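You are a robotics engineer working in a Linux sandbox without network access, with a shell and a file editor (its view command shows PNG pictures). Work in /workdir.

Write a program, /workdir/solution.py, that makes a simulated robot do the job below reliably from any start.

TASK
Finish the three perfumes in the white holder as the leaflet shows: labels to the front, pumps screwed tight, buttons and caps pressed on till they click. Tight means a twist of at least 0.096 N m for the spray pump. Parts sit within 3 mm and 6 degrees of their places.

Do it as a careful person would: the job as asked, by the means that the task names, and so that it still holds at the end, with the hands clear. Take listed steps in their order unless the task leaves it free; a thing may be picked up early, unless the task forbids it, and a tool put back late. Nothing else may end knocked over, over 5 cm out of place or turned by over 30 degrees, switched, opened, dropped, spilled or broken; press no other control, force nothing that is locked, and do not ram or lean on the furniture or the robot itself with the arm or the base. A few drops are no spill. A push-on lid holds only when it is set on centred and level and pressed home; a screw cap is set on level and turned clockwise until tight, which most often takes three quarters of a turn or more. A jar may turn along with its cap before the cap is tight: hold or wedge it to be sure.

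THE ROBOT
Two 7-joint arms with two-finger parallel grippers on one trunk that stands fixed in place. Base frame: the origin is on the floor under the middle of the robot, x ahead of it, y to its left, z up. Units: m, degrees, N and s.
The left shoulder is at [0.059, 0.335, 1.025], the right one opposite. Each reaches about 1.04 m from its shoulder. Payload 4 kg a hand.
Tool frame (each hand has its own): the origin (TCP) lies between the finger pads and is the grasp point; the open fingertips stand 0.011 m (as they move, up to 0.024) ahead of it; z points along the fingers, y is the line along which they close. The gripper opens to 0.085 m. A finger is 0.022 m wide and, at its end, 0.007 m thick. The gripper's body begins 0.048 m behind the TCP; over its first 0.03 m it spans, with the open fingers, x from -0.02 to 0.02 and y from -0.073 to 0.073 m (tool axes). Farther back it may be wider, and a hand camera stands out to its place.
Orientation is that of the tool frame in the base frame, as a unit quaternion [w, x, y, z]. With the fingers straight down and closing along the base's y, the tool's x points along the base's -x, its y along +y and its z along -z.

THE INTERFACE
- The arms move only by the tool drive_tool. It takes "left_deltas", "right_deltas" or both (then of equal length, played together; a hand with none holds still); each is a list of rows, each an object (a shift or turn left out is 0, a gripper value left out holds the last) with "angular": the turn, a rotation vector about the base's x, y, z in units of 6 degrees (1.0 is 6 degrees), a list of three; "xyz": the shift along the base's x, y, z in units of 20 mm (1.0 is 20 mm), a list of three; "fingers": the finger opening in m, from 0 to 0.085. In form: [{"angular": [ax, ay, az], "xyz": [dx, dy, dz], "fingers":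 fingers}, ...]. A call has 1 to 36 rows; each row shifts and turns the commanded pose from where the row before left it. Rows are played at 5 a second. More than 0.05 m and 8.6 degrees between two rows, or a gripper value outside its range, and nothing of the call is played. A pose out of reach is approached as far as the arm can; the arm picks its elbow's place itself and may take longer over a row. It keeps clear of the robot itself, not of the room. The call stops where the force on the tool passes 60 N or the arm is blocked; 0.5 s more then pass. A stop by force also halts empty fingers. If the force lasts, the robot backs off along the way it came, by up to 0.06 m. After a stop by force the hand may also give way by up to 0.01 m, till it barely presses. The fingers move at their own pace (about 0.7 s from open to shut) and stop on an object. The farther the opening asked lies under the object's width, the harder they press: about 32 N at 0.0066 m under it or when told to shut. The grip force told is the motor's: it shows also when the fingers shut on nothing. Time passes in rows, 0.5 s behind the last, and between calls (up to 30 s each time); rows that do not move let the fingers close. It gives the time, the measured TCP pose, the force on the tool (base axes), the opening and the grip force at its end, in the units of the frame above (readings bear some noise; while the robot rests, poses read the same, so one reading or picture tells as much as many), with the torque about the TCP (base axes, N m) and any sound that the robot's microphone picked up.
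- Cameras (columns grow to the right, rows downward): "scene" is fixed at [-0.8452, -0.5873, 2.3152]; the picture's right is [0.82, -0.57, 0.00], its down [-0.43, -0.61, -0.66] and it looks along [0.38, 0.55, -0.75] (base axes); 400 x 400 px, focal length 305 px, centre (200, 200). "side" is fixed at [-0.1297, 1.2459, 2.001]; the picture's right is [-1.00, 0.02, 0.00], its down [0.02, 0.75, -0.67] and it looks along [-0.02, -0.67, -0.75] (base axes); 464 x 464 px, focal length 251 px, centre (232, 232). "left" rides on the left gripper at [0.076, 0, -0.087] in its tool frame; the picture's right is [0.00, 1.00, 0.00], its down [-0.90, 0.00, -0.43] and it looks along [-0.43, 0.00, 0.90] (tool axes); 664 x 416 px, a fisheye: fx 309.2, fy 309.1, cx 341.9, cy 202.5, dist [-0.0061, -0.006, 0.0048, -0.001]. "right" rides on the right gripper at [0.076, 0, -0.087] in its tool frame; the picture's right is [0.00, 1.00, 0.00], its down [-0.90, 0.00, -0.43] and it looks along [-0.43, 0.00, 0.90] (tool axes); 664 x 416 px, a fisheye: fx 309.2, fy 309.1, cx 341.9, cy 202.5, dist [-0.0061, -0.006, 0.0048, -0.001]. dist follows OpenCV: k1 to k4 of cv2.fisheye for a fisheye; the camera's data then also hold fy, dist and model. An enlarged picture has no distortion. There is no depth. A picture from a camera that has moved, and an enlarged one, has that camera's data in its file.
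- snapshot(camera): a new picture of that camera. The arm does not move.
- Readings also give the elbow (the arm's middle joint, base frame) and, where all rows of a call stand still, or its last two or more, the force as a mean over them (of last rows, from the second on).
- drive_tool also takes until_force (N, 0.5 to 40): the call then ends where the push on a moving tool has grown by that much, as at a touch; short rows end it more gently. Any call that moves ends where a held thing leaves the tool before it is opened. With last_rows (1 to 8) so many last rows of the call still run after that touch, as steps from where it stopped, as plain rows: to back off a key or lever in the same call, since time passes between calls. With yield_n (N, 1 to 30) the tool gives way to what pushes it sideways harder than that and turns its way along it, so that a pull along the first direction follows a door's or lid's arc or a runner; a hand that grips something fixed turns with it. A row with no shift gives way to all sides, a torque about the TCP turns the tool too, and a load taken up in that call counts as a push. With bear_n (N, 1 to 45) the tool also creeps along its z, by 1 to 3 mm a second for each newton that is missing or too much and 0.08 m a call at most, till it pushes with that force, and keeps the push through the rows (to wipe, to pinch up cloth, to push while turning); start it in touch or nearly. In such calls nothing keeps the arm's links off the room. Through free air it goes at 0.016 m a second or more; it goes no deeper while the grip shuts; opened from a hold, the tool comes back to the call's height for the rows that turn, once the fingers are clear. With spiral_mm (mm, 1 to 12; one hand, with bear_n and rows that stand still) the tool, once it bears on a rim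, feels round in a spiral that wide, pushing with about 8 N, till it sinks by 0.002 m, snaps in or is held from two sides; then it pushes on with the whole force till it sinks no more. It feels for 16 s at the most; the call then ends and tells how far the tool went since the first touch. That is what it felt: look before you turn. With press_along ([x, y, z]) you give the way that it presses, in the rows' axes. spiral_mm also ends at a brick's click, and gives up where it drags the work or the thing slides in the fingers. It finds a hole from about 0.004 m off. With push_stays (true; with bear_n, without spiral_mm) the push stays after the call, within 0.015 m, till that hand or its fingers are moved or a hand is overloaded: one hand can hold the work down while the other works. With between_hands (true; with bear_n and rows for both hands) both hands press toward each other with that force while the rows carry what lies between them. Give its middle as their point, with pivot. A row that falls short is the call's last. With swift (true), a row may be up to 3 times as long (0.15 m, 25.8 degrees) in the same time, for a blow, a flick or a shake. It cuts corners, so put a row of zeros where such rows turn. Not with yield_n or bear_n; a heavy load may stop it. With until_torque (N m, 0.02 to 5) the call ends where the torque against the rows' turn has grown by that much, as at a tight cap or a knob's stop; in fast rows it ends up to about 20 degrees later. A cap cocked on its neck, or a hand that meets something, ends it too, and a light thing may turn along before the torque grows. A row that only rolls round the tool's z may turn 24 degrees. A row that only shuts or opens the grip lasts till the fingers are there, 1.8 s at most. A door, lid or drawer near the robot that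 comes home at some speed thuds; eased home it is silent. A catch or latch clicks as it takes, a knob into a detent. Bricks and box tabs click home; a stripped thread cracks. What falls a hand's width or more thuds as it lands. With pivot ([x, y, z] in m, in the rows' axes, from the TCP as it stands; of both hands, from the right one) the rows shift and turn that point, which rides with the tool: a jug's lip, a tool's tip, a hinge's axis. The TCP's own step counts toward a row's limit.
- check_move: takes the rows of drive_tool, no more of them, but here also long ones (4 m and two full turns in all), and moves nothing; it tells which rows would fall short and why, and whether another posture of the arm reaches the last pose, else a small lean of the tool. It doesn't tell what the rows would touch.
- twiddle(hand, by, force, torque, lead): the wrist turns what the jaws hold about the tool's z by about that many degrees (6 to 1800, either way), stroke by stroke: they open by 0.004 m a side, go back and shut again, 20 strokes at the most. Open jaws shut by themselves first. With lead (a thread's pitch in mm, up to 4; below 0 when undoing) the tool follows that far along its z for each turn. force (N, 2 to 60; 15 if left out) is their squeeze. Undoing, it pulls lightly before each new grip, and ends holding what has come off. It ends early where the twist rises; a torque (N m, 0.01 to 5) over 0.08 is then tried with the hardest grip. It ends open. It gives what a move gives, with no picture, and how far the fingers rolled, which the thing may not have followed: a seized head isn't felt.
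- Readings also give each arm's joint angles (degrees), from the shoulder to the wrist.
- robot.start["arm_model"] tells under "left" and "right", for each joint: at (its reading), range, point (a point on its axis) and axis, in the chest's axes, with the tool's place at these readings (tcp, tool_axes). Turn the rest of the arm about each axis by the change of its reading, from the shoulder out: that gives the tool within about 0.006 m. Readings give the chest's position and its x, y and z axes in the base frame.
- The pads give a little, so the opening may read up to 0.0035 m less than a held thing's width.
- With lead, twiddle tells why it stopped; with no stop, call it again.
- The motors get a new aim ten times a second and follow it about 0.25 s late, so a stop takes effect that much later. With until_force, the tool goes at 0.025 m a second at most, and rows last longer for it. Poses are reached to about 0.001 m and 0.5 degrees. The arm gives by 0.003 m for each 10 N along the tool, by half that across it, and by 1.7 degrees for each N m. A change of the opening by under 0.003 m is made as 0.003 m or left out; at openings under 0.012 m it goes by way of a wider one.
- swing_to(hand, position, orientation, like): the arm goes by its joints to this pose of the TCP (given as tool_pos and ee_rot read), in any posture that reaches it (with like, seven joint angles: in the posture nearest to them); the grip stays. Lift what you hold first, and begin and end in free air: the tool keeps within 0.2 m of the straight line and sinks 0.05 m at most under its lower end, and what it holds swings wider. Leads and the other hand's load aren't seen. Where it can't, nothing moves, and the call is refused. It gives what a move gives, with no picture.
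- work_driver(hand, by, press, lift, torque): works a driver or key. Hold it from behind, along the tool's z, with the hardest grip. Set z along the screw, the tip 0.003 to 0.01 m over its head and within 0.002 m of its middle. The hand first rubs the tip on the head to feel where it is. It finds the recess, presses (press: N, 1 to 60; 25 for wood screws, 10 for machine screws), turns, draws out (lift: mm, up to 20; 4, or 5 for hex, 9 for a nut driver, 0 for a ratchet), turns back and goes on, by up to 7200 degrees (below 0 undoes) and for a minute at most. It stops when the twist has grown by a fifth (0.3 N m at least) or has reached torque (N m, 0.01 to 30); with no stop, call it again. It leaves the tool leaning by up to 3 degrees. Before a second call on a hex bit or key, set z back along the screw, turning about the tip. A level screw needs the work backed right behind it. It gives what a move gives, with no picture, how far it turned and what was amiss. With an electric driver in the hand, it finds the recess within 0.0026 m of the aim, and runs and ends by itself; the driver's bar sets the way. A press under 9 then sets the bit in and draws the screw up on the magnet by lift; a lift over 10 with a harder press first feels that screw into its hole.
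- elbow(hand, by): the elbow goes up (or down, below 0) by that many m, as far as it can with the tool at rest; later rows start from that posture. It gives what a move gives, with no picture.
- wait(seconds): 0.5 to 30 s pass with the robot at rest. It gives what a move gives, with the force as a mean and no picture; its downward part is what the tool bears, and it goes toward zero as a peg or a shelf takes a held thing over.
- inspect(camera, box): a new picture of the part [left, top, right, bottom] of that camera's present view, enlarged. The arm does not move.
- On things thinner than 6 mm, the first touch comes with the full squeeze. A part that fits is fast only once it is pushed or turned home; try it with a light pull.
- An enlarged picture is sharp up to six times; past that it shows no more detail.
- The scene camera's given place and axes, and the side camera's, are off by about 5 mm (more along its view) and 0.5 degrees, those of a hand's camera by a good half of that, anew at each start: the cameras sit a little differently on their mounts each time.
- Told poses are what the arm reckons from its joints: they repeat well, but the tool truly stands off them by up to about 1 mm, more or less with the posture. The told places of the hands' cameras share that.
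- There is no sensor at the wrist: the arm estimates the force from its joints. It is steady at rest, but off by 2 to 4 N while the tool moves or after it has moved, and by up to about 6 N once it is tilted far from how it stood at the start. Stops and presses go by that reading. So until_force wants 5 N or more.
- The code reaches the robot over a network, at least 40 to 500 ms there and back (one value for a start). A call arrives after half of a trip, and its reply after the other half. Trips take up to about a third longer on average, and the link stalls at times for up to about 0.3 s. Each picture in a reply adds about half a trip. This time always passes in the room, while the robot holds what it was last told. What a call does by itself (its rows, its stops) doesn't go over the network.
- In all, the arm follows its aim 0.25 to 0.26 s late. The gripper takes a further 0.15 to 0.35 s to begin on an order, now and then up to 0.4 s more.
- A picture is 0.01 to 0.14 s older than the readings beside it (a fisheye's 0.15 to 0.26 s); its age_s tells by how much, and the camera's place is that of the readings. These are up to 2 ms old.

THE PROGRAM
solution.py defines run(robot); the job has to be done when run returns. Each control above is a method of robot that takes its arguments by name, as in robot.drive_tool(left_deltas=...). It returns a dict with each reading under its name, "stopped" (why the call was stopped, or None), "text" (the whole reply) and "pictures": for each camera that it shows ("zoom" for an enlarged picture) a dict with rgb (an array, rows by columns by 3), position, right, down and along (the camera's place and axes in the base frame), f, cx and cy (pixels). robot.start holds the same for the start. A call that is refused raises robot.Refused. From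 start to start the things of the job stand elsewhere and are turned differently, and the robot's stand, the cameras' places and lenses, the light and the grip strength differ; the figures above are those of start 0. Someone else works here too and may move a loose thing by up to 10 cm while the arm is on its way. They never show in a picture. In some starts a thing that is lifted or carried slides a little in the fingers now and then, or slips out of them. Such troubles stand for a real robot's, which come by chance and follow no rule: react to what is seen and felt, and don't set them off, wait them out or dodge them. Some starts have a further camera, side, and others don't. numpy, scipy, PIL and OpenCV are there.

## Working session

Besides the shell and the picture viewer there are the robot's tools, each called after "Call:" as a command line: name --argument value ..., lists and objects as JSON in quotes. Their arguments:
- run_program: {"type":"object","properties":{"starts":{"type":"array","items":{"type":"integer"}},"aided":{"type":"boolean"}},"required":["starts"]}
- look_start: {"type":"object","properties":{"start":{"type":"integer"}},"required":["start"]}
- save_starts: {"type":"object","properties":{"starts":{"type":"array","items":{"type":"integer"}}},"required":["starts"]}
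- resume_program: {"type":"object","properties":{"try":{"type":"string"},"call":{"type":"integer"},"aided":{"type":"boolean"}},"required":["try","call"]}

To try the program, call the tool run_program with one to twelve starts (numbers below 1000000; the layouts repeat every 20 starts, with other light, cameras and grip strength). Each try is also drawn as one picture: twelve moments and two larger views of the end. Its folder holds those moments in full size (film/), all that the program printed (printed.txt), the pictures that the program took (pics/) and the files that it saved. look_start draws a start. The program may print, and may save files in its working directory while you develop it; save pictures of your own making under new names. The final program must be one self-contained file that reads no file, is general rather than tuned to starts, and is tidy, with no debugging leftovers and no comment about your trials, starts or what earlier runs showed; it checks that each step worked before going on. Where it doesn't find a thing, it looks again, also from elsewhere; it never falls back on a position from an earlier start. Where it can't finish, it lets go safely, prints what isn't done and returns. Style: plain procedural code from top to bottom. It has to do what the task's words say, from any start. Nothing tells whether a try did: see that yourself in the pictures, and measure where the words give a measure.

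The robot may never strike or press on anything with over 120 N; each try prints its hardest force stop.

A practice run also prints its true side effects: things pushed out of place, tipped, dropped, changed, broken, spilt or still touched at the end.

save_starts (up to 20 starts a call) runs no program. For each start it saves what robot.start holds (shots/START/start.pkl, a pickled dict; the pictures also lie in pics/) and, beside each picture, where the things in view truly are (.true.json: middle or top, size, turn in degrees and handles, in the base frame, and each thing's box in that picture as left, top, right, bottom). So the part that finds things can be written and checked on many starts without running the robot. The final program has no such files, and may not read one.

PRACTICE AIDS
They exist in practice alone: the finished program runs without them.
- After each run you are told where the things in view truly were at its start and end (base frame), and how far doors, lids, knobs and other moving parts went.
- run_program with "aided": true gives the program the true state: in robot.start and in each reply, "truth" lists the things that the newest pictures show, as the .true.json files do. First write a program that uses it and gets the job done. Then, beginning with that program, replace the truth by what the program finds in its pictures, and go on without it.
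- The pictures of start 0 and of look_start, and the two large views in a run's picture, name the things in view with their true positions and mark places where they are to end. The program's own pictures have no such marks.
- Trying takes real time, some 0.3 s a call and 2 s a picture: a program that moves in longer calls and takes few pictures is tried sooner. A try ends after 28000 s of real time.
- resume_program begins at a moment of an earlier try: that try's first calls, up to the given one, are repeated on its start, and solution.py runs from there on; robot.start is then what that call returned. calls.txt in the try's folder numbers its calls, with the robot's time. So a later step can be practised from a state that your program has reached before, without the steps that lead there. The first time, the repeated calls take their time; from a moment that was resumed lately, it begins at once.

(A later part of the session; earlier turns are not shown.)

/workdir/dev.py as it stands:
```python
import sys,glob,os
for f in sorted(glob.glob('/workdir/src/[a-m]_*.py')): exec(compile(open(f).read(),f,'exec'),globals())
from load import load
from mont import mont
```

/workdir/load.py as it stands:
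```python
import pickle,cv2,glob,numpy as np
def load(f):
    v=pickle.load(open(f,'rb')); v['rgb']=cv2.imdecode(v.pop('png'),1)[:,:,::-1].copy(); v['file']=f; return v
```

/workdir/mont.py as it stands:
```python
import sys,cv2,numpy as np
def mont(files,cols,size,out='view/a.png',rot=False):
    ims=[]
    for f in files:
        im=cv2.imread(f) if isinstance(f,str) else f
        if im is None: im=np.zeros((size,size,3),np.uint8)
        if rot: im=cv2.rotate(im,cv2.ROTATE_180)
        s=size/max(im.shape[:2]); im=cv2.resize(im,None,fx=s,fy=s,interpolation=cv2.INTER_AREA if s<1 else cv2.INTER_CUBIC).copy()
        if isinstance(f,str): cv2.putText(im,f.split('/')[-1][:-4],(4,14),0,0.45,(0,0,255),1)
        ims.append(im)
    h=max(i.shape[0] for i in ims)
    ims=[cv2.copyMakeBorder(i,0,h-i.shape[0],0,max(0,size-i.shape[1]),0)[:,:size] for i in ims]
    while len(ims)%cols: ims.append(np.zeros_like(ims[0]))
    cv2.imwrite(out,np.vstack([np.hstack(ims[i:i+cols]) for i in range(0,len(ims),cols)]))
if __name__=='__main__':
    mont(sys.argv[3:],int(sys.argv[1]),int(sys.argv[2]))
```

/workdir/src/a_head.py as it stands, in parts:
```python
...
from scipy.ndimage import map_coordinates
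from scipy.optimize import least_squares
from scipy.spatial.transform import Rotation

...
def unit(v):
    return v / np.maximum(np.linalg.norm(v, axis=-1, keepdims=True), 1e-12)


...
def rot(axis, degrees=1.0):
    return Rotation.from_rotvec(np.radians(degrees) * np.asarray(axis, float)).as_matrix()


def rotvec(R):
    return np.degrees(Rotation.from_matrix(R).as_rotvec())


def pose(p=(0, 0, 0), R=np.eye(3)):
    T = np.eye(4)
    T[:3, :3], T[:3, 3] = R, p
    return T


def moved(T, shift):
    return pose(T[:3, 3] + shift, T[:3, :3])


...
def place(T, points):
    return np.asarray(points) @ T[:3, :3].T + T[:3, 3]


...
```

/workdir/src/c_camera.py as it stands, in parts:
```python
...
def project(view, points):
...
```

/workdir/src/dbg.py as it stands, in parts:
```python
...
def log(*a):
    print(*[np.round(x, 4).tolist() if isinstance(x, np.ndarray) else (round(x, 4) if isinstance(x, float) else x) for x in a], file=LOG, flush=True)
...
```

View /workdir/view/a.png

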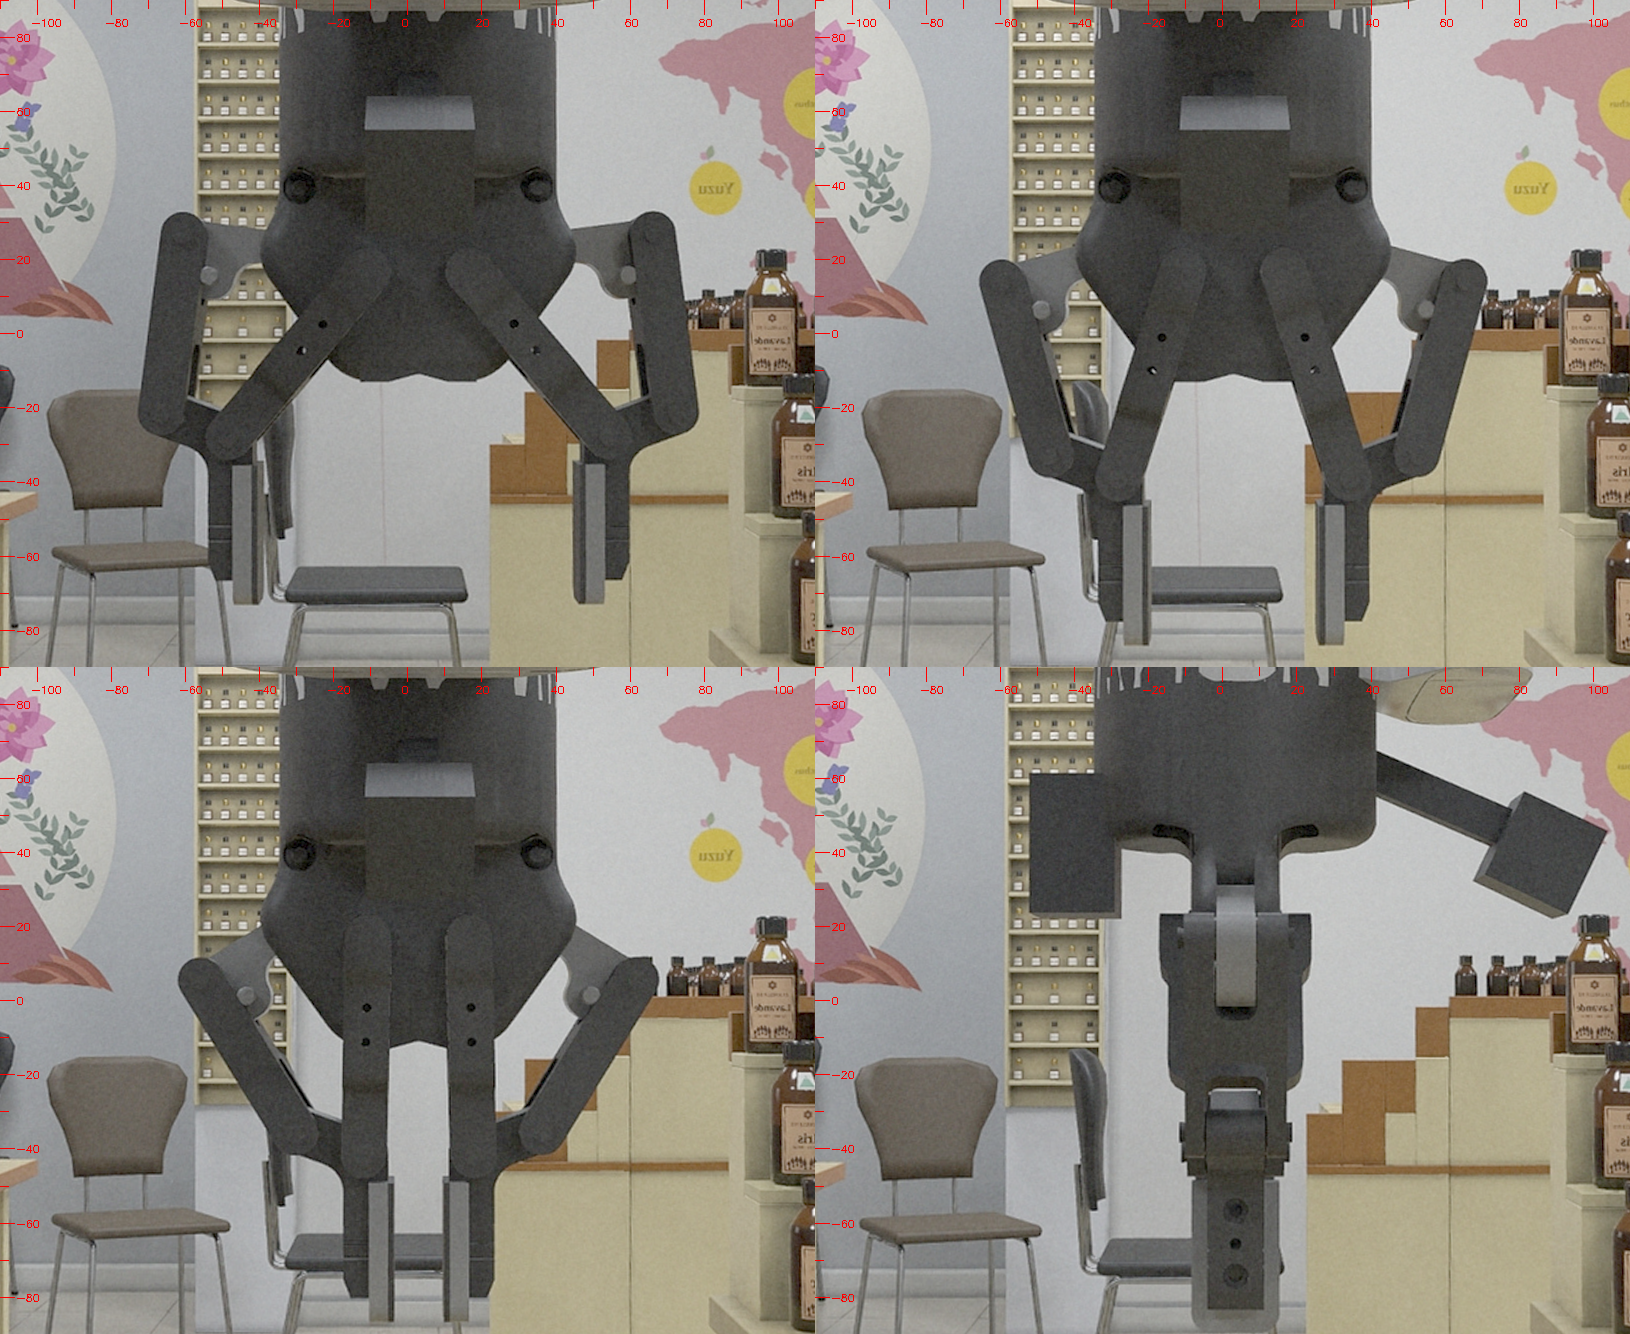

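```bash
cd /workdir && cat > src/d_shapes.py <<'E'


# ------------------------------------------------------------------ shapes
# Sizes in mm. A part's frame has its origin in the middle of its foot (a pump's: of its flange), z up its axis
# and a label toward -x. The frames of the holder and the pump rest lie in their tops.

def frame(x, y, z):
    """The closed outline of a rectangle; one of x, y and z is a number, the others are ranges."""
    flat = [np.isscalar(v) for v in (x, y, z)].index(True)
    a, b = [v for k, v in enumerate((x, y, z)) if k != flat]
    return np.insert(np.array([(a[i], b[j]) for i, j in ((0, 0), (1, 0), (1, 1), (0, 1), (0, 0))], float), flat, (x, y, z)[flat], 1)


def circle(x, y, z, r):
    turn = np.linspace(0, 2 * np.pi, 17)
    return np.column_stack([x + r * np.cos(turn), y + r * np.sin(turn), z + 0 * turn])


def shape(lines=(), rings=(), walls=(), drums=(), boxes=(), glass=()):
    """Straight edges, rings (r, z), round walls (r, z, r, z), solid drums (r, z, z), solid and clear boxes."""
    return dict(lines=[np.array(line) * MM for line in lines], rings=np.reshape(rings, (-1, 2)) * MM,
                walls=np.reshape(walls, (-1, 4)) * MM, drums=np.reshape(drums, (-1, 3)) * MM,
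                boxes=np.reshape(boxes, (-1, 3, 2)) * MM, glass=np.reshape(glass, (-1, 3, 2)) * MM, edges={})


COLLAR = dict(rings=[(15, 0), (15, 1.2), (11.1, 15), (10, 16), (7, 20), (2, 28)],
              walls=[(11.1, 1.2, 11.1, 15), (7, 16, 7, 20), (2, 20, 2, 28)],
              drums=[(15, 0, 1.2), (11.1, 0, 15), (10, 15, 16), (7, 16, 20), (2, 20, 28)])
SHAPES = {
    'holder': shape([frame((-36, 36), (-125, 125), 0)] + [frame((-16, 16), (y - 24, y + 24), 0) for y in (-80, 0, 80)],
                    boxes=[((-36, 36), (-125, 125), (-25, 0)), ((-12, 12), (-148, 148), (-25, -14))]),
    'rest': shape([frame((-25, 25), (-85, 85), 0)], boxes=[((-25, 25), (-85, 85), (-60, 0))]),
    'bottle': shape([frame((-11, 11), (-19, 19), 55), frame(-15, (-18, 18), (21.5, 54.3))],
                    rings=[(7.25, 80), (4.75, 80)], walls=[(7.25, 67, 7.25, 80)], drums=[(7.25, 66, 80)],
                    boxes=[((-11, 11), (-19, 19), (8, 55)), ((-15, -14.6), (-18, 18), (21.5, 54.3))],
                    glass=[((-15, 15), (-23, 23), (0, 66))]),
    'collar': shape(**COLLAR),
    'pump': shape(rings=COLLAR['rings'] + [(1.5, -54), (7.5, 0)],
                  walls=COLLAR['walls'] + [(1.5, -54, 1.5, -14), (1.5, -14, 3.5, -8), (3.5, -8, 3.5, 0)],
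                  drums=COLLAR['drums'] + [(1.5, -54, -11), (3.5, -11, 0)]),
    'button': shape(rings=[(3.4, 0), (6.5, 0), (6.5, 15), (5.5, 16)], walls=[(6.5, 0, 6.5, 15)],
                    drums=[(6.5, 0, 15), (5.5, 15, 16)]),
    'cap': shape(rings=[(12.5, 0), (16, 0), (16.2, 2), (16.2, 6), (16, 44), (14, 46)], walls=[(16, 6, 16, 44)],
                 drums=[(16, 0, 44), (14, 44, 46)]),
}


def fingertip(opening):
    """How far the fingertips stand ahead of the TCP."""
    return 0.0105 + 0.05715 * (np.sqrt(1 - (0.655 - (0.085 - opening) / 0.1143) ** 2) - 0.756)


def gripper(opening):
    """The shape of a hand and its wrist in the tool frame, with the edges of the pads that its camera sees."""
    y, tip = opening / 2 / MM, fingertip(opening) / MM
    boxes = [((-20, 20), (-75, 75), (-100, -50)), ((-56, 100), (-16, 16), (-125, -95)),
             ((-47, 47), (-47, 47), (-330, -100)), ((0, 85), (-45, 45), (-200, -137))]
    lines = []
    for side in (-1, 1):
        boxes += [((-x, x), sorted((side * (y + a), side * (y + b))), (tip - c, tip - d))
                  for x, a, b, c, d in ((11, 0, 7.5, 37.5, 0), (7.5, 7.5, 14, 42, 6.5), (18, 0, 33, 60, 38))]
        lines += [[(x, side * (y + dy), tip - dz) for x, dy, dz in line] for line in PAD_EDGES]
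    return shape(lines, boxes=boxes)


PAD_EDGES = ([(11, 1.3, 6), (11, 1.3, 37.5), (11, 7.3, 37.5), (11, 7.3, 6)], [(-6, 0, 0), (6, 0, 0)],
             [(-11, 0, 6), (-11, 0, 37.5)], [(9.5, 1.3, 1.5), (9.5, 6.5, 1.5)])


def along(line, spacing):
    """Evenly spaced points on the pieces of a line, and the way it runs at each."""
    pieces = [(a, b, max(1, round(np.linalg.norm(b - a) / spacing))) for a, b in zip(line, line[1:])]
    return np.vstack([np.hstack([a + np.outer((np.arange(n) + 0.5) / n, b - a), np.tile(unit(b - a), (n, 1))])
                      for a, b, n in pieces])


def edges(form, eye, spacing):
    """Points on a shape's edges, and on the outline of its round walls as seen from `eye`, with their directions."""
    if spacing not in form['edges']:
        sharp = [along(line, spacing) for line in form['lines']]
        for r, z in form['rings']:
            turn = np.linspace(0, 2 * np.pi, max(8, round(2 * np.pi * r / spacing)), endpoint=False)
            sharp.append(np.column_stack([r * np.cos(turn), r * np.sin(turn), z + 0 * turn, -np.sin(turn), np.cos(turn), 0 * turn]))
        walls = [along(wall.reshape(2, 2), spacing) for wall in form['walls']]
        form['edges'][spacing] = np.vstack(sharp), np.vstack(walls + [np.zeros((0, 4))])
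    sharp, walls = form['edges'][spacing]
    cosine = (walls[:, 0] + walls[:, 2] / walls[:, 3] * (eye[2] - walls[:, 1])) / max(np.hypot(*eye[:2]), 1e-6)
    r, z, dr, dz = np.tile(walls[abs(cosine) < 1], (2, 1)).T
    turn = np.arctan2(eye[1], eye[0]) + np.outer((1, -1), np.arccos(cosine[abs(cosine) < 1])).ravel()
    c, s = np.cos(turn), np.sin(turn)
    return np.hsplit(np.vstack([sharp, np.column_stack([r * c, r * s, z, dr * c, dr * s, dz])]), 2)


def hidden(form, points, eye, grow=-0.00015):
    """Which points the shape's solids hide from `eye`; all in the shape's frame."""
    p, d = points[:, None], (eye - points)[:, None] + 1e-12
    near, far = np.sort((form['boxes'] + [-grow, grow] - p[..., None]) / d[..., None], -1).transpose(3, 0, 1, 2)
    blocked = (np.maximum(near.max(-1), 0) < np.minimum(far.min(-1), 1)).any(1)
    a, b = (d[..., :2] ** 2).sum(-1), (p[..., :2] * d[..., :2]).sum(-1)
    root = np.sqrt(np.maximum(b * b - a * ((p[..., :2] ** 2).sum(-1) - (form['drums'][:, 0] + grow) ** 2), 0))
    near, far = np.sort((form['drums'][:, 1:] + [-grow, grow] - p[..., 2:]) / d[..., 2:], -1).transpose(2, 0, 1)
    return blocked | (np.maximum(np.maximum(near, (-b - root) / a), 0) < np.minimum(far, (-b + root) / a)).any(1)


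def corners(form):
    """For each solid of a shape, points that span it."""
    turn = np.linspace(0, 2 * np.pi, 16, endpoint=False)
    return ([np.array(list(itertools.product(*box))) for box in (*form['boxes'], *form['glass'])]
            + [np.array([(r * np.cos(a), r * np.sin(a), z) for a in turn for z in ends]) for r, *ends in form['drums']])
E
cat > src/e_fit.py <<'E'


# ------------------------------------------------- fitting shapes to pictures

def eye_in(view, T):
    return (view['T'][:3, 3] - T[:3, 3]) @ T[:3, :3]


def pixel_size(view, point):
    return (point - view['T'][:3, 3]) @ view['T'][:3, 2] / view['f']


def outline(view, form, T, spacing):
    """A shape's visible edge points, their pixels and the directions across the edges in the picture."""
    eye = eye_in(view, T)
    points, ways = edges(form, eye, spacing)
    seen = ~hidden(form, points, eye)
    points, ways = place(T, points[seen]), ways[seen] @ T[:3, :3].T
    for other, where in view['covers']:
        seen = ~hidden(other, (points - where[:3, 3]) @ where[:3, :3], eye_in(view, where), 0.0003)
        points, ways = points[seen], ways[seen]
    pixels = project(view, points)
    run = (project(view, points + 1e-4 * ways) - pixels) * pixel_size(view, points)[:, None] / 1e-4
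    seen = (np.linalg.norm(run, axis=1) > 0.3) & (abs(pixels - np.array(view['rgb'].shape[1::-1]) / 2) < np.array(view['rgb'].shape[1::-1]) / 2 - 4).all(1)
    return points[seen], pixels[seen], unit(run[seen, ::-1]) * [1, -1]


def tones(view, blur=1.0):
    """Log brightness, red over green and green over blue."""
    logs = np.log(cv2.GaussianBlur(view['rgb'].astype(np.float32), (0, 0), blur) + 12)
    return logs @ np.array([[1 / 3, 1, 0], [1 / 3, -1, 1], [1 / 3, 0, -1]], np.float32)


def edge_maps(view, blur):
    """How clear an edge there is at each pixel, from 0 to 1, for eight directions."""
    if blur not in view['maps']:
        dy, dx = np.gradient(tones(view, blur) * np.float32([1, 1.5, 1]) * blur, axis=(0, 1))
        across = np.array([np.linalg.norm(np.cos(a) * dx + np.sin(a) * dy, axis=-1) for a in np.arange(8) * np.pi / 8])
        clear = np.maximum(across - np.roll(across, 4, 0), 0)
        view['maps'][blur] = (clear ** 2 / (clear ** 2 + (0.025 + 2 * np.median(across)) ** 2)).astype(np.float32), np.dstack([dx, dy])
    return view['maps'][blur]


def direction(normals):
    return np.round(np.arctan2(normals[:, 1], normals[:, 0]) / np.pi * 8).astype(int) % 8


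def search(view, form, poses, shifts, grain):
    """Slide a shape from each pose by the shifts; gives each pose's best fit as (weight of evidence, pose)."""
    size = pixel_size(view, poses[0][:3, 3])
    maps = edge_maps(view, max(1.0, round(grain / size / 2)))[0]
    found = []
    for T in poses:
        _, pixels, normals = outline(view, form, T, 2 * grain)
        slide = project(view, T[:3, 3] + shifts) - project(view, T[:3, 3])
        u, v = np.clip(np.round(pixels + slide[:, None]), 0, np.array(maps.shape[:0:-1]) - 1).astype(int).transpose(2, 0, 1)
        weight = (maps[direction(normals), v, u] - FAINT).sum(1) * 2 * grain
        found.append((weight.max(), moved(T, shifts[weight.argmax()])))
    return sorted(found, key=lambda item: -item[0])


def nearest_edges(view, points, pixels, normals, reach):
    """How far across the outline the picture's edge lies at each point (m), and how clear it is."""
    size = pixel_size(view, points)
    blur = 1.0 if reach < 6 * size.mean() else 2.0
    maps, slopes = edge_maps(view, blur)
    steps = np.arange(-np.ceil(reach / size.mean()) - 1, np.ceil(reach / size.mean()) + 1.1, 0.5)
    u, v = (pixels[:, None] + steps[:, None] * normals[:, None]).astype(np.float32).transpose(2, 0, 1)
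    dx, dy = (cv2.remap(slopes[..., k:k + 3], u, v, cv2.INTER_LINEAR) for k in (0, 3))
    steep = np.linalg.norm(dx * normals[:, None, :1] + dy * normals[:, None, 1:], axis=-1)
    clear = map_coordinates(maps, [direction(normals)[:, None] + 0 * u, v, u], order=1)
    peak = (steep >= np.roll(steep, 1, 1)) & (steep > np.roll(steep, -1, 1)) & (abs(steps) < steps[-1] - 0.4)
    merit = peak * clear * np.exp(-0.5 * (steps * size[:, None] / reach) ** 2)
    n, k = np.arange(len(pixels)), np.clip((merit * steep ** 0.3).argmax(1), 1, len(steps) - 2)
    a, b, c = steep[n, k - 1], steep[n, k], steep[n, k + 1]
    return (steps[k] + 0.5 * np.clip((a - c) / (2 * (a - 2 * b + c) - 1e-9), -0.5, 0.5)) * size, merit[n, k]


def nudged(T, axes, change):
    return axes @ pose(change[:3] * MM, rot(change[3:])) @ np.linalg.inv(axes) @ T


def refine(views, form, T, axes, slack, reach):
    """Draw a shape onto the edges in the pictures. It may shift along and turn about `axes` by about `slack` (mm, degrees).

    Gives the pose, the mean clearness of its edges and their weight of evidence."""
    slack, change = np.array(slack, float), np.zeros(6)
    finest = max(0.0003, 0.8 * min(pixel_size(view, T[:3, 3]) for view in views))
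    for reach in np.r_[np.geomspace(max(reach, finest), finest, 5), finest]:
        rows = []
        for view in views:
            points, pixels, normals = outline(view, form, nudged(T, axes, change), 0.001)
            if len(points):
                slopes = [((project(view, place(nudged(np.eye(4), axes, 0.01 * step), points)) - pixels) * normals).sum(1)
                          * pixel_size(view, points) / 0.01 for step in np.eye(6)]
                rows.append(np.column_stack([*slopes, *nearest_edges(view, points, pixels, normals, reach)]))
        if not rows:
            return T, 0.0, 0.0
        rows = np.vstack(rows)
        slopes, offsets, clear, step = rows[:, :6] * slack, rows[:, 6], rows[:, 7], np.zeros(6)
        for _ in range(4):
            weight = clear / (1 + ((offsets - slopes @ step) / (0.4 * reach)) ** 2) / (2 * finest) ** 2
            step = np.linalg.solve(slopes.T * weight @ slopes + np.eye(6), slopes.T * weight @ offsets - change / (slack + 1e-9))
        change = change + step * slack
    return nudged(T, axes, change), clear.mean(), (clear - FAINT).sum() * 0.001
E
python3 - <<'E'
s=open('/workdir/src/a_head.py').read()
s=s.replace("S = {}\n","MM = 0.001\nFAINT = 0.3\nS = {}\n")
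s=s.replace("from scipy.optimize import least_squares\n","")
open('/workdir/src/a_head.py','w').write(s)
E
cat >> dev.py <<'E'
import pickle
def prep(v,fix=None,covers=True):
    v=dict(v,maps={},covers=[(gripper(v['width']),v['tool'])] if covers else [])
    if fix is not None: v['T']=v['T']@fix
    return v
def draw(v,items,scale=1,gamma=1.0):
    im=cv2.resize((255*(v['rgb'][:,:,::-1]/255)**gamma).astype(np.uint8),None,fx=scale,fy=scale,interpolation=cv2.INTER_CUBIC)
    for it in items:
        form,T=it[:2]; col=it[2] if len(it)>2 else (0,0,255)
        _,px,_=outline(v,form,T,0.001 if pixel_size(v,T[:3,3])<0.0004*scale else 0.002)
        for u,w in (px+0.5)*scale-0.5: cv2.circle(im,(int(round(u*8)),int(round(w*8))),7,col,-1,cv2.LINE_AA,3)
    return im
E
cat > fing.py <<'E'
from dev import *
CAL=pickle.load(open('cal.pkl','rb'))
def calibrate(v):
    form=gripper(v['width'])
    g=np.arange(-0.006,0.0061,0.0005); C=v['T']
    shifts=np.array([a*C[:3,0]+b*C[:3,1] for a in g for b in g])
    best=search(v,form,[moved(v['tool'],d*C[:3,2]) for d in np.arange(-0.012,0.0121,0.002)],shifts,0.0006)[0][1]
    T,cl,ev=refine([v],form,best,C,(4,4,6,0.35,0.35,0.35),0.0015)
    return T,cl,np.linalg.inv(C)@v['tool']@np.linalg.inv(T)@C
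if __name__=='__main__':
  ims=[]
  for s in (9,10,16,8,2,5,13,0):
    vs=[load(f) for f in sorted(glob.glob(f'runs/008_start{s}/v*.pkl'))]
    vs=[v for v in vs if v['tag']=='finger']
    for v in vs[::3]:
        v=prep(v,covers=False)
        T,cl,F=calibrate(v)
        x=CAL.get((s,v['hand']))
        e=''
        if x is not None:
            Fc=pose(x[:3],rot(x[3:6])); Tt=np.linalg.inv(v['tool'])@v['T']@Fc@np.linalg.inv(v['T'])@T
            e='dots %s %s  tool seen at %s %s'%(np.round(x[:3]*1000,1),np.round(x[3:6],2),np.round(Tt[:3,3]*1000,2),np.round(rotvec(Tt[:3,:3]),2))
        print(s,v['hand'][0],round(cl,2),np.round(F[:3,3]*1000,1),np.round(rotvec(F[:3,:3]),2),e)
        if len(ims)<2: ims.append(draw(v,[(gripper(v['width']),T)],2.5,0.7)[500:1250])
  cv2.imwrite('view/a.png',np.vstack(ims))
E
time python3 fing.py
```

```text
9 l 0.7 [-1.1 -0.6  2. ] [0.01 0.15 0.24] dots [-2.3 -1.   0.4] [0.06 0.43 0.16]  tool seen at [ 1.09 -0.7  -1.2 ] [-0.22  0.05 -0.19]
9 r 0.74 [-0.4  2.9  6.8] [-0.02 -0.    0.04] dots [ 0.2 -0.2  7.7] [-0.48 -0.14  0.17]  tool seen at [1.77 0.23 1.63] [ 0.08 -0.45  0.17]
10 l 0.72 [-2.3  3.1  7.3] [-0.01  0.12  0.15] dots [-1.9  2.2  7. ] [-0.07  0.13  0.12]  tool seen at [0.82 0.42 0.12] [ 0.   -0.06 -0.03]
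10 r 0.72 [-0.8  0.5 -1. ] [0.01 0.14 0.18] dots [-2.1  0.6 -1. ] [-0.04  0.43  0.09]  tool seen at [-0.1  -0.73 -0.13] [-0.22 -0.05 -0.2 ]
16 l 0.73 [ 0.1  0.2 -4.1] [-0.02 -0.2  -0.22] dots [ 0.2 -0.4 -5. ] [-0.12 -0.28 -0.32]  tool seen at [ 0.75 -0.01 -0.65] [ 0.12 -0.1  -0.06]
16 r 0.73 [-1.7  3.9  0.6] [0.04 0.01 0.09] dots [-0.9  2.8  0.9] [ 0.18 -0.08  0.02]  tool seen at [1.01 0.74 0.93] [ 0.11  0.14 -0.02]
8 l 0.71 [0.5 0.6 3.1] [ 0.02 -0.29 -0.28] 
8 r 0.72 [0.1 0.1 2.2] [ 0.04 -0.    0.15] 
2 l 0.73 [-4.8 -0.3  1.1] [0.05 0.09 0.15] 
2 r 0.71 [-1.1  0.6  2.7] [-0.01 -0.09 -0.19] 
5 l 0.72 [-2.6  2.8 -3.8] [-0.05  0.04  0.09] 
5 r 0.76 [-4.4 -1.3  2.6] [-0.01 -0.05 -0.04] 
13 l 0.73 [-0.1  1.2  4.7] [ 0.   -0.04  0.01] 
13 r 0.72 [ 1.3 -1.4  2.1] [-0.01 -0.01 -0.1 ] 
0 l 0.72 [ 1.8 -1.5 -3.9] [ 0.03 -0.03 -0.13] 
0 r 0.71 [-3.3 -2.1  1.7] [ 0.03 -0.13 -0.24] 
real	0m6.918s
user	0m6.371s
sys	0m0.609s
```

View /workdir/view/a.png

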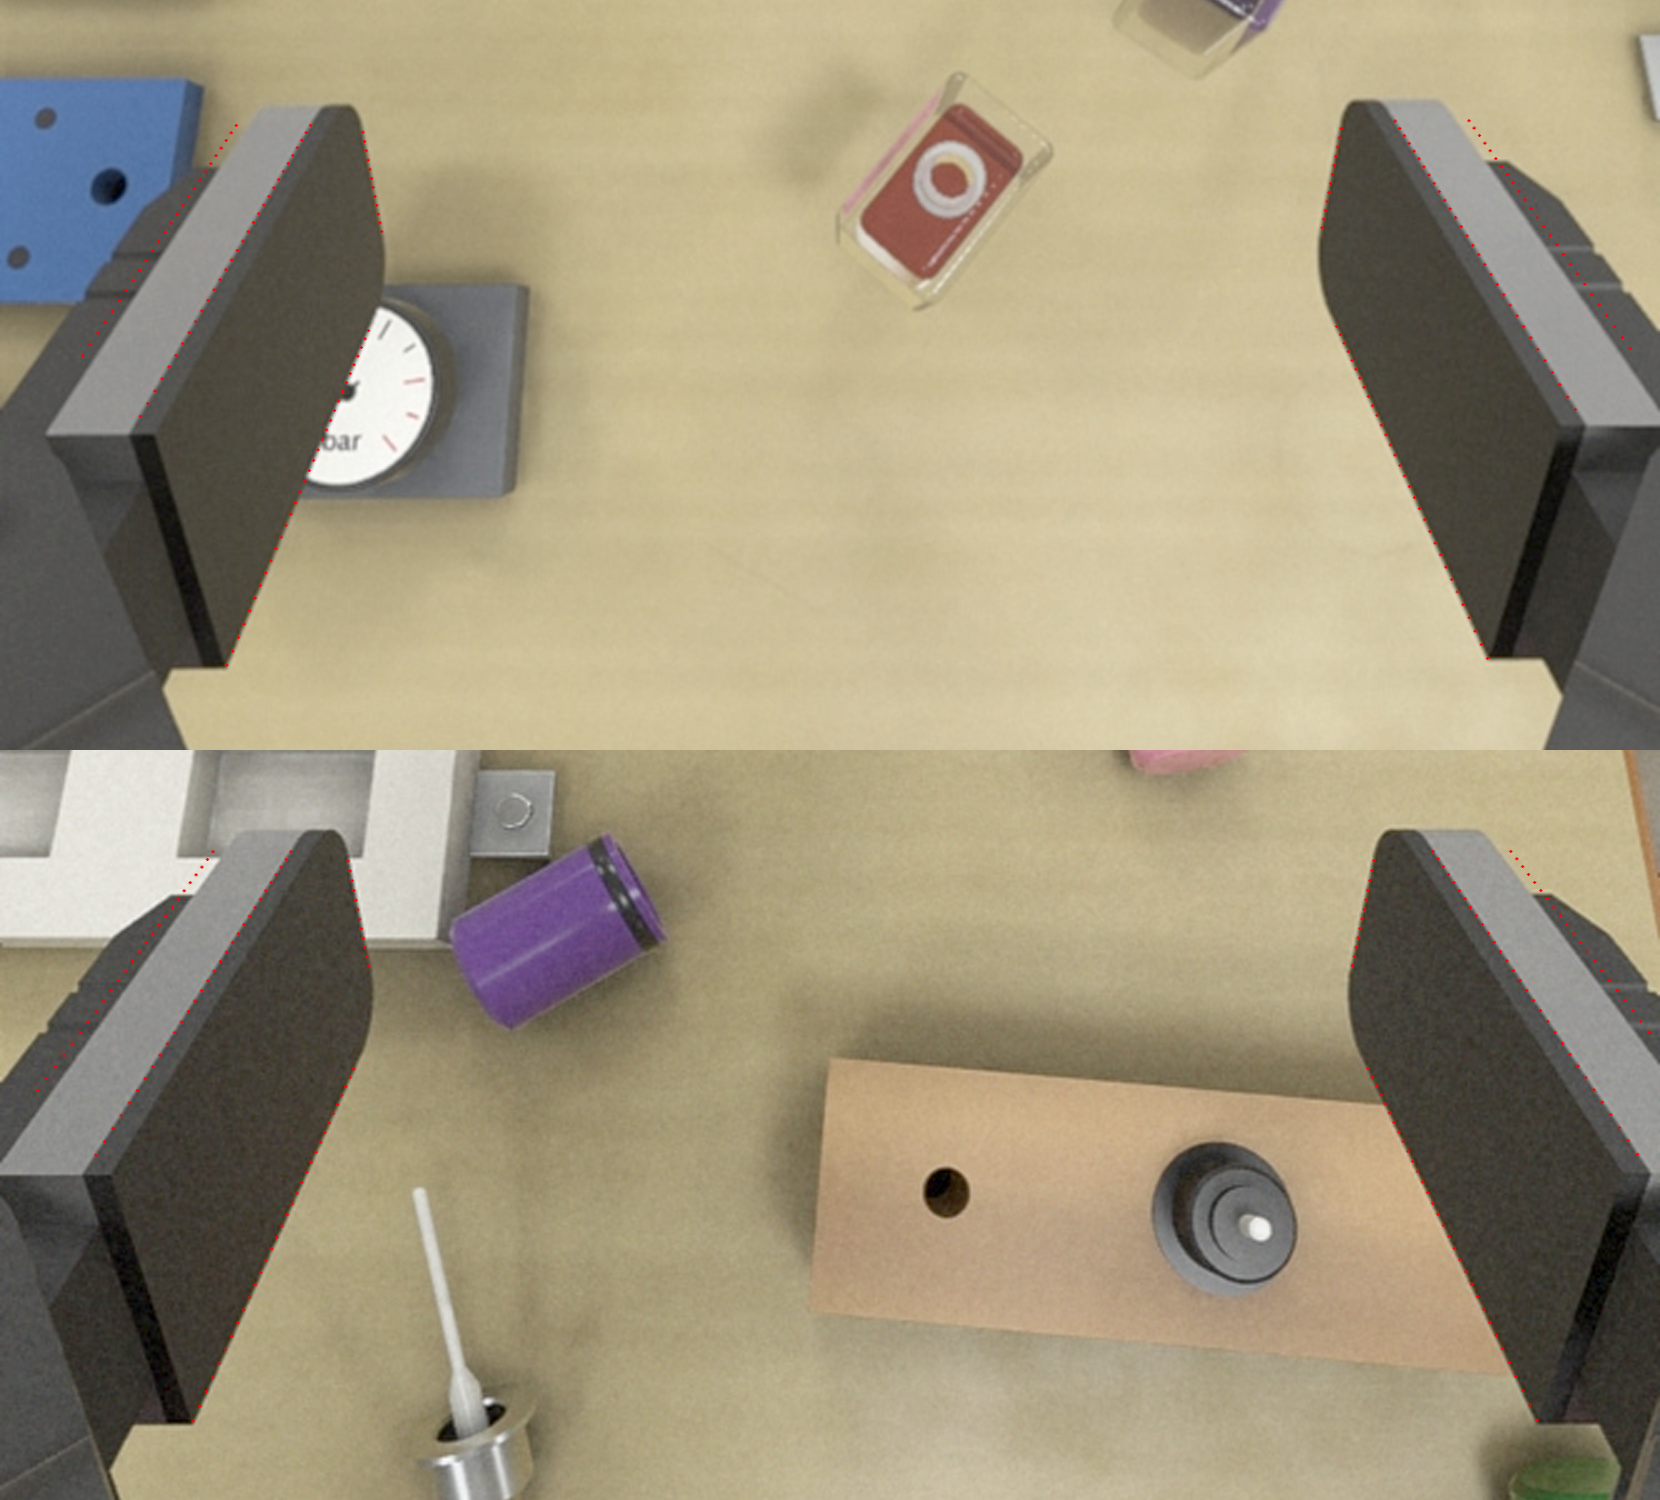

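```bash
cd /workdir && cat > fing2.py <<'E'
from dev import *
from scipy.optimize import least_squares
CAL=pickle.load(open('cal.pkl','rb'))
def lines(p):
    t1,t2,L,c,h=p
    return [[(h,t1,7),(h,t1,L-1)],[(h,t2,7),(h,t2,L-1)],[(h,t1+.5,L),(h,t2-.5,L)],[(-5,0,0),(5,0,0)],[(-h,0,7),(-h,0,L-1)],[(-h,0.5,L),(-h,4,L)],[(h-c,1,c),(h-c,t2-.7,c)],[(h,0,8),(h,0,L-1)],[(-h+1,0,L),(h-1,0,L)]]
def pads(w,p,only=None):
    y,tip=w/2/MM,fingertip(w)/MM
    return shape([[(x,s*(y+dy),tip-dz) for x,dy,dz in l] for s in (-1,1) for i,l in enumerate(lines(p)) if only is None or i==only])
p=np.array([1.3,6.4,37.5,1.3,11])
data=[]
import fing
for s in (9,10,16,8,2,5,13,0):
    vs=[load(f) for f in sorted(glob.glob(f'runs/008_start{s}/v*.pkl'))]
    vs=[prep(v,covers=False) for v in vs if v['tag']=='finger']
    for g in (vs[:3],vs[3:]):
        T=fing.calibrate(g[0])[0]
        data.append([s,g,T])
for it in range(3):
    obs=[]
    for d in data:
        s,g,T=d
        d[2],cl,_=refine(g,pads(g[0]['width'],p),T,g[0]['T'],(4,4,6,.35,.35,.35),0.0012 if it==0 else 0.0005)
        o=[]
        for v in g:
            P,D=edges(pads(v['width'],p),np.ones(3),0.001)
            W=place(d[2],P); uv=project(v,W); n=unit((project(v,W+1e-4*D@d[2][:3,:3].T)-uv)[:,::-1])*[1,-1]
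            ok=(uv>8).all(1)&(uv<655).all(1)
            off,c=nearest_edges(v,W,uv,n,0.0004)
            o.append((uv+n*(off/pixel_size(v,W))[:,None],n,ok*c,pixel_size(v,W)))
        obs.append(o)
    p0=p.copy()
    def pts(w,p):
        y,tip=w/2/MM,fingertip(w)/MM; out=[];ids=[]
        for s in (-1,1):
            for i,(l,l0) in enumerate(zip(lines(p),lines(p0))):
                a,b=[np.array((x,s*(y+dy),tip-dz))*MM for x,dy,dz in l]; n=max(1,round(np.linalg.norm(np.subtract(*[np.array((x,s*(y+dy),tip-dz))*MM for x,dy,dz in l0]))/0.001))
                out.append(a+np.outer((np.arange(n)+.5)/n,b-a)); ids+=[i]*n
        return np.vstack(out),np.array(ids)
    def res(x,full=False):
        r=[];I=[]
        for k,(d,o) in enumerate(zip(data,obs)):
            T=nudged(d[2],d[1][0]['T'],x[4+6*k:10+6*k]); P,ids=pts(d[1][0]['width'],np.r_[x[:4],11])
            for v,(uv,n,c,sz) in zip(d[1],o):
                if len(uv)!=len(P): continue
                e=((project(v,place(T,P))-uv)*n).sum(1)*sz*1000
                r.append(e*c if not full else np.c_[e,c,ids])
            if not full:
                C=d[1][0]['T']; F=np.linalg.inv(C)@d[1][0]['tool']@np.linalg.inv(T)@C
                r.append(np.r_[F[:3,3]*1000/4,rotvec(F[:3,:3])/0.35]*0.1)
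        return np.concatenate(r)
    r=least_squares(res,np.r_[p[:4],np.zeros(6*len(data))],loss='soft_l1',f_scale=0.05,max_nfev=6)
    p=np.r_[r.x[:4],11]; print(np.round(p,2))
    for k,d in enumerate(data): d[2]=nudged(d[2],d[1][0]['T'],r.x[4+6*k:10+6*k])
e=res(r.x*np.r_[np.ones(4),np.zeros(6*len(data))],True)
for i in range(9): m=(e[:,2]==i)&(e[:,1]>0.3); print(i,m.sum(),np.round(np.median(e[m,0]),3),np.round(np.median(abs(e[m,0])),3),np.round(e[(e[:,2]==i)&(e[:,1]>0),1].mean(),2))
for s,g,T in data:
    v=g[0]; C=v['T']; F=np.linalg.inv(C)@v['tool']@np.linalg.inv(T)@C; x=CAL.get((s,v['hand'])); e=''
    if x is not None:
        Fc=pose(x[:3],rot(x[3:6])); Tt=np.linalg.inv(v['tool'])@v['T']@Fc@np.linalg.inv(v['T'])@T
        e='dots %s %s  tool seen at %s %s'%(np.round(x[:3]*1000,1),np.round(x[3:6],2),np.round(Tt[:3,3]*1000,2),np.round(rotvec(Tt[:3,:3]),2))
    print(s,v['hand'][0],np.round(F[:3,3]*1000,1),np.round(rotvec(F[:3,:3]),2),e)
cv2.imwrite('view/a.png',np.hstack([draw(v,[(pads(v['width'],p),data[0][2])],1.2,0.6) for v in data[0][1][1:]]))
E
time python3 fing2.py
```

```text
[ 1.48  6.59 37.35  1.28 11.  ]
[ 1.5   6.62 37.34  1.37 11.  ]
[ 1.5   6.62 37.33  1.38 11.  ]
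0 1856 -0.001 0.02 0.97
1 1710 0.001 0.018 0.93
2 202 -0.002 0.027 0.96
3 639 -0.001 0.034 0.96
4 1570 -0.013 0.072 0.95
5 115 -0.071 0.163 0.85
6 306 0.007 0.055 0.8
7 1779 0.01 0.054 0.8
8 901 0.003 0.02 0.95
9 l [-1.1 -0.5  1.7] [0.17 0.2  0.29] dots [-2.3 -1.   0.4] [0.06 0.43 0.16]  tool seen at [ 0.79 -0.74 -1.07] [-0.15 -0.11 -0.21]
9 r [-0.4  2.7  6.6] [-0.1   0.02  0.04] dots [ 0.2 -0.2  7.7] [-0.48 -0.14  0.17]  tool seen at [1.57 0.21 1.77] [ 0.1  -0.37  0.18]
10 l [-2.5  2.5  7.3] [-0.29  0.25  0.13] dots [-1.9  2.2  7. ] [-0.07  0.13  0.12]  tool seen at [0.67 0.38 0.18] [0.11 0.22 0.04]
10 r [-1.1  0.4 -1.1] [0.08 0.27 0.18] dots [-2.1  0.6 -1. ] [-0.04  0.43  0.09]  tool seen at [-0.37 -0.72 -0.13] [-0.1  -0.12 -0.15]
16 l [ 0.5 -0.1 -4.2] [-0.05 -0.37 -0.19] dots [ 0.2 -0.4 -5. ] [-0.12 -0.28 -0.32]  tool seen at [ 0.49 -0.04 -0.63] [-0.03 -0.08 -0.17]
16 r [-1.6  4.   0.3] [ 0.19 -0.04  0.15] dots [-0.9  2.8  0.9] [ 0.18 -0.08  0.02]  tool seen at [0.74 0.71 1.02] [ 0.09 -0.01 -0.1 ]
8 l [1.  0.4 2.8] [ 0.03 -0.52 -0.29] 
8 r [0.7 0.2 2. ] [ 0.18 -0.2   0.31] 
2 l [-4.9 -0.3  0.9] [0.13 0.15 0.14] 
2 r [-1.5  0.3  2.7] [-0.02  0.04 -0.35] 
5 l [-2.6  2.1 -3.8] [-0.31  0.08  0.1 ] 
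5 r [-4.5 -1.6  2.5] [-0.08 -0.02 -0.05] 
13 l [-0.2  0.9  4.6] [-0.05 -0.01  0.  ] 
13 r [ 1.  -1.7  2. ] [-0.1   0.12 -0.19] 
0 l [ 1.5 -1.6 -4.1] [ 0.09  0.08 -0.24] 
0 r [-3.3 -2.1  1.5] [ 0.12 -0.14 -0.28] 
real	0m32.288s
user	0m32.549s
sys	0m2.290s
```

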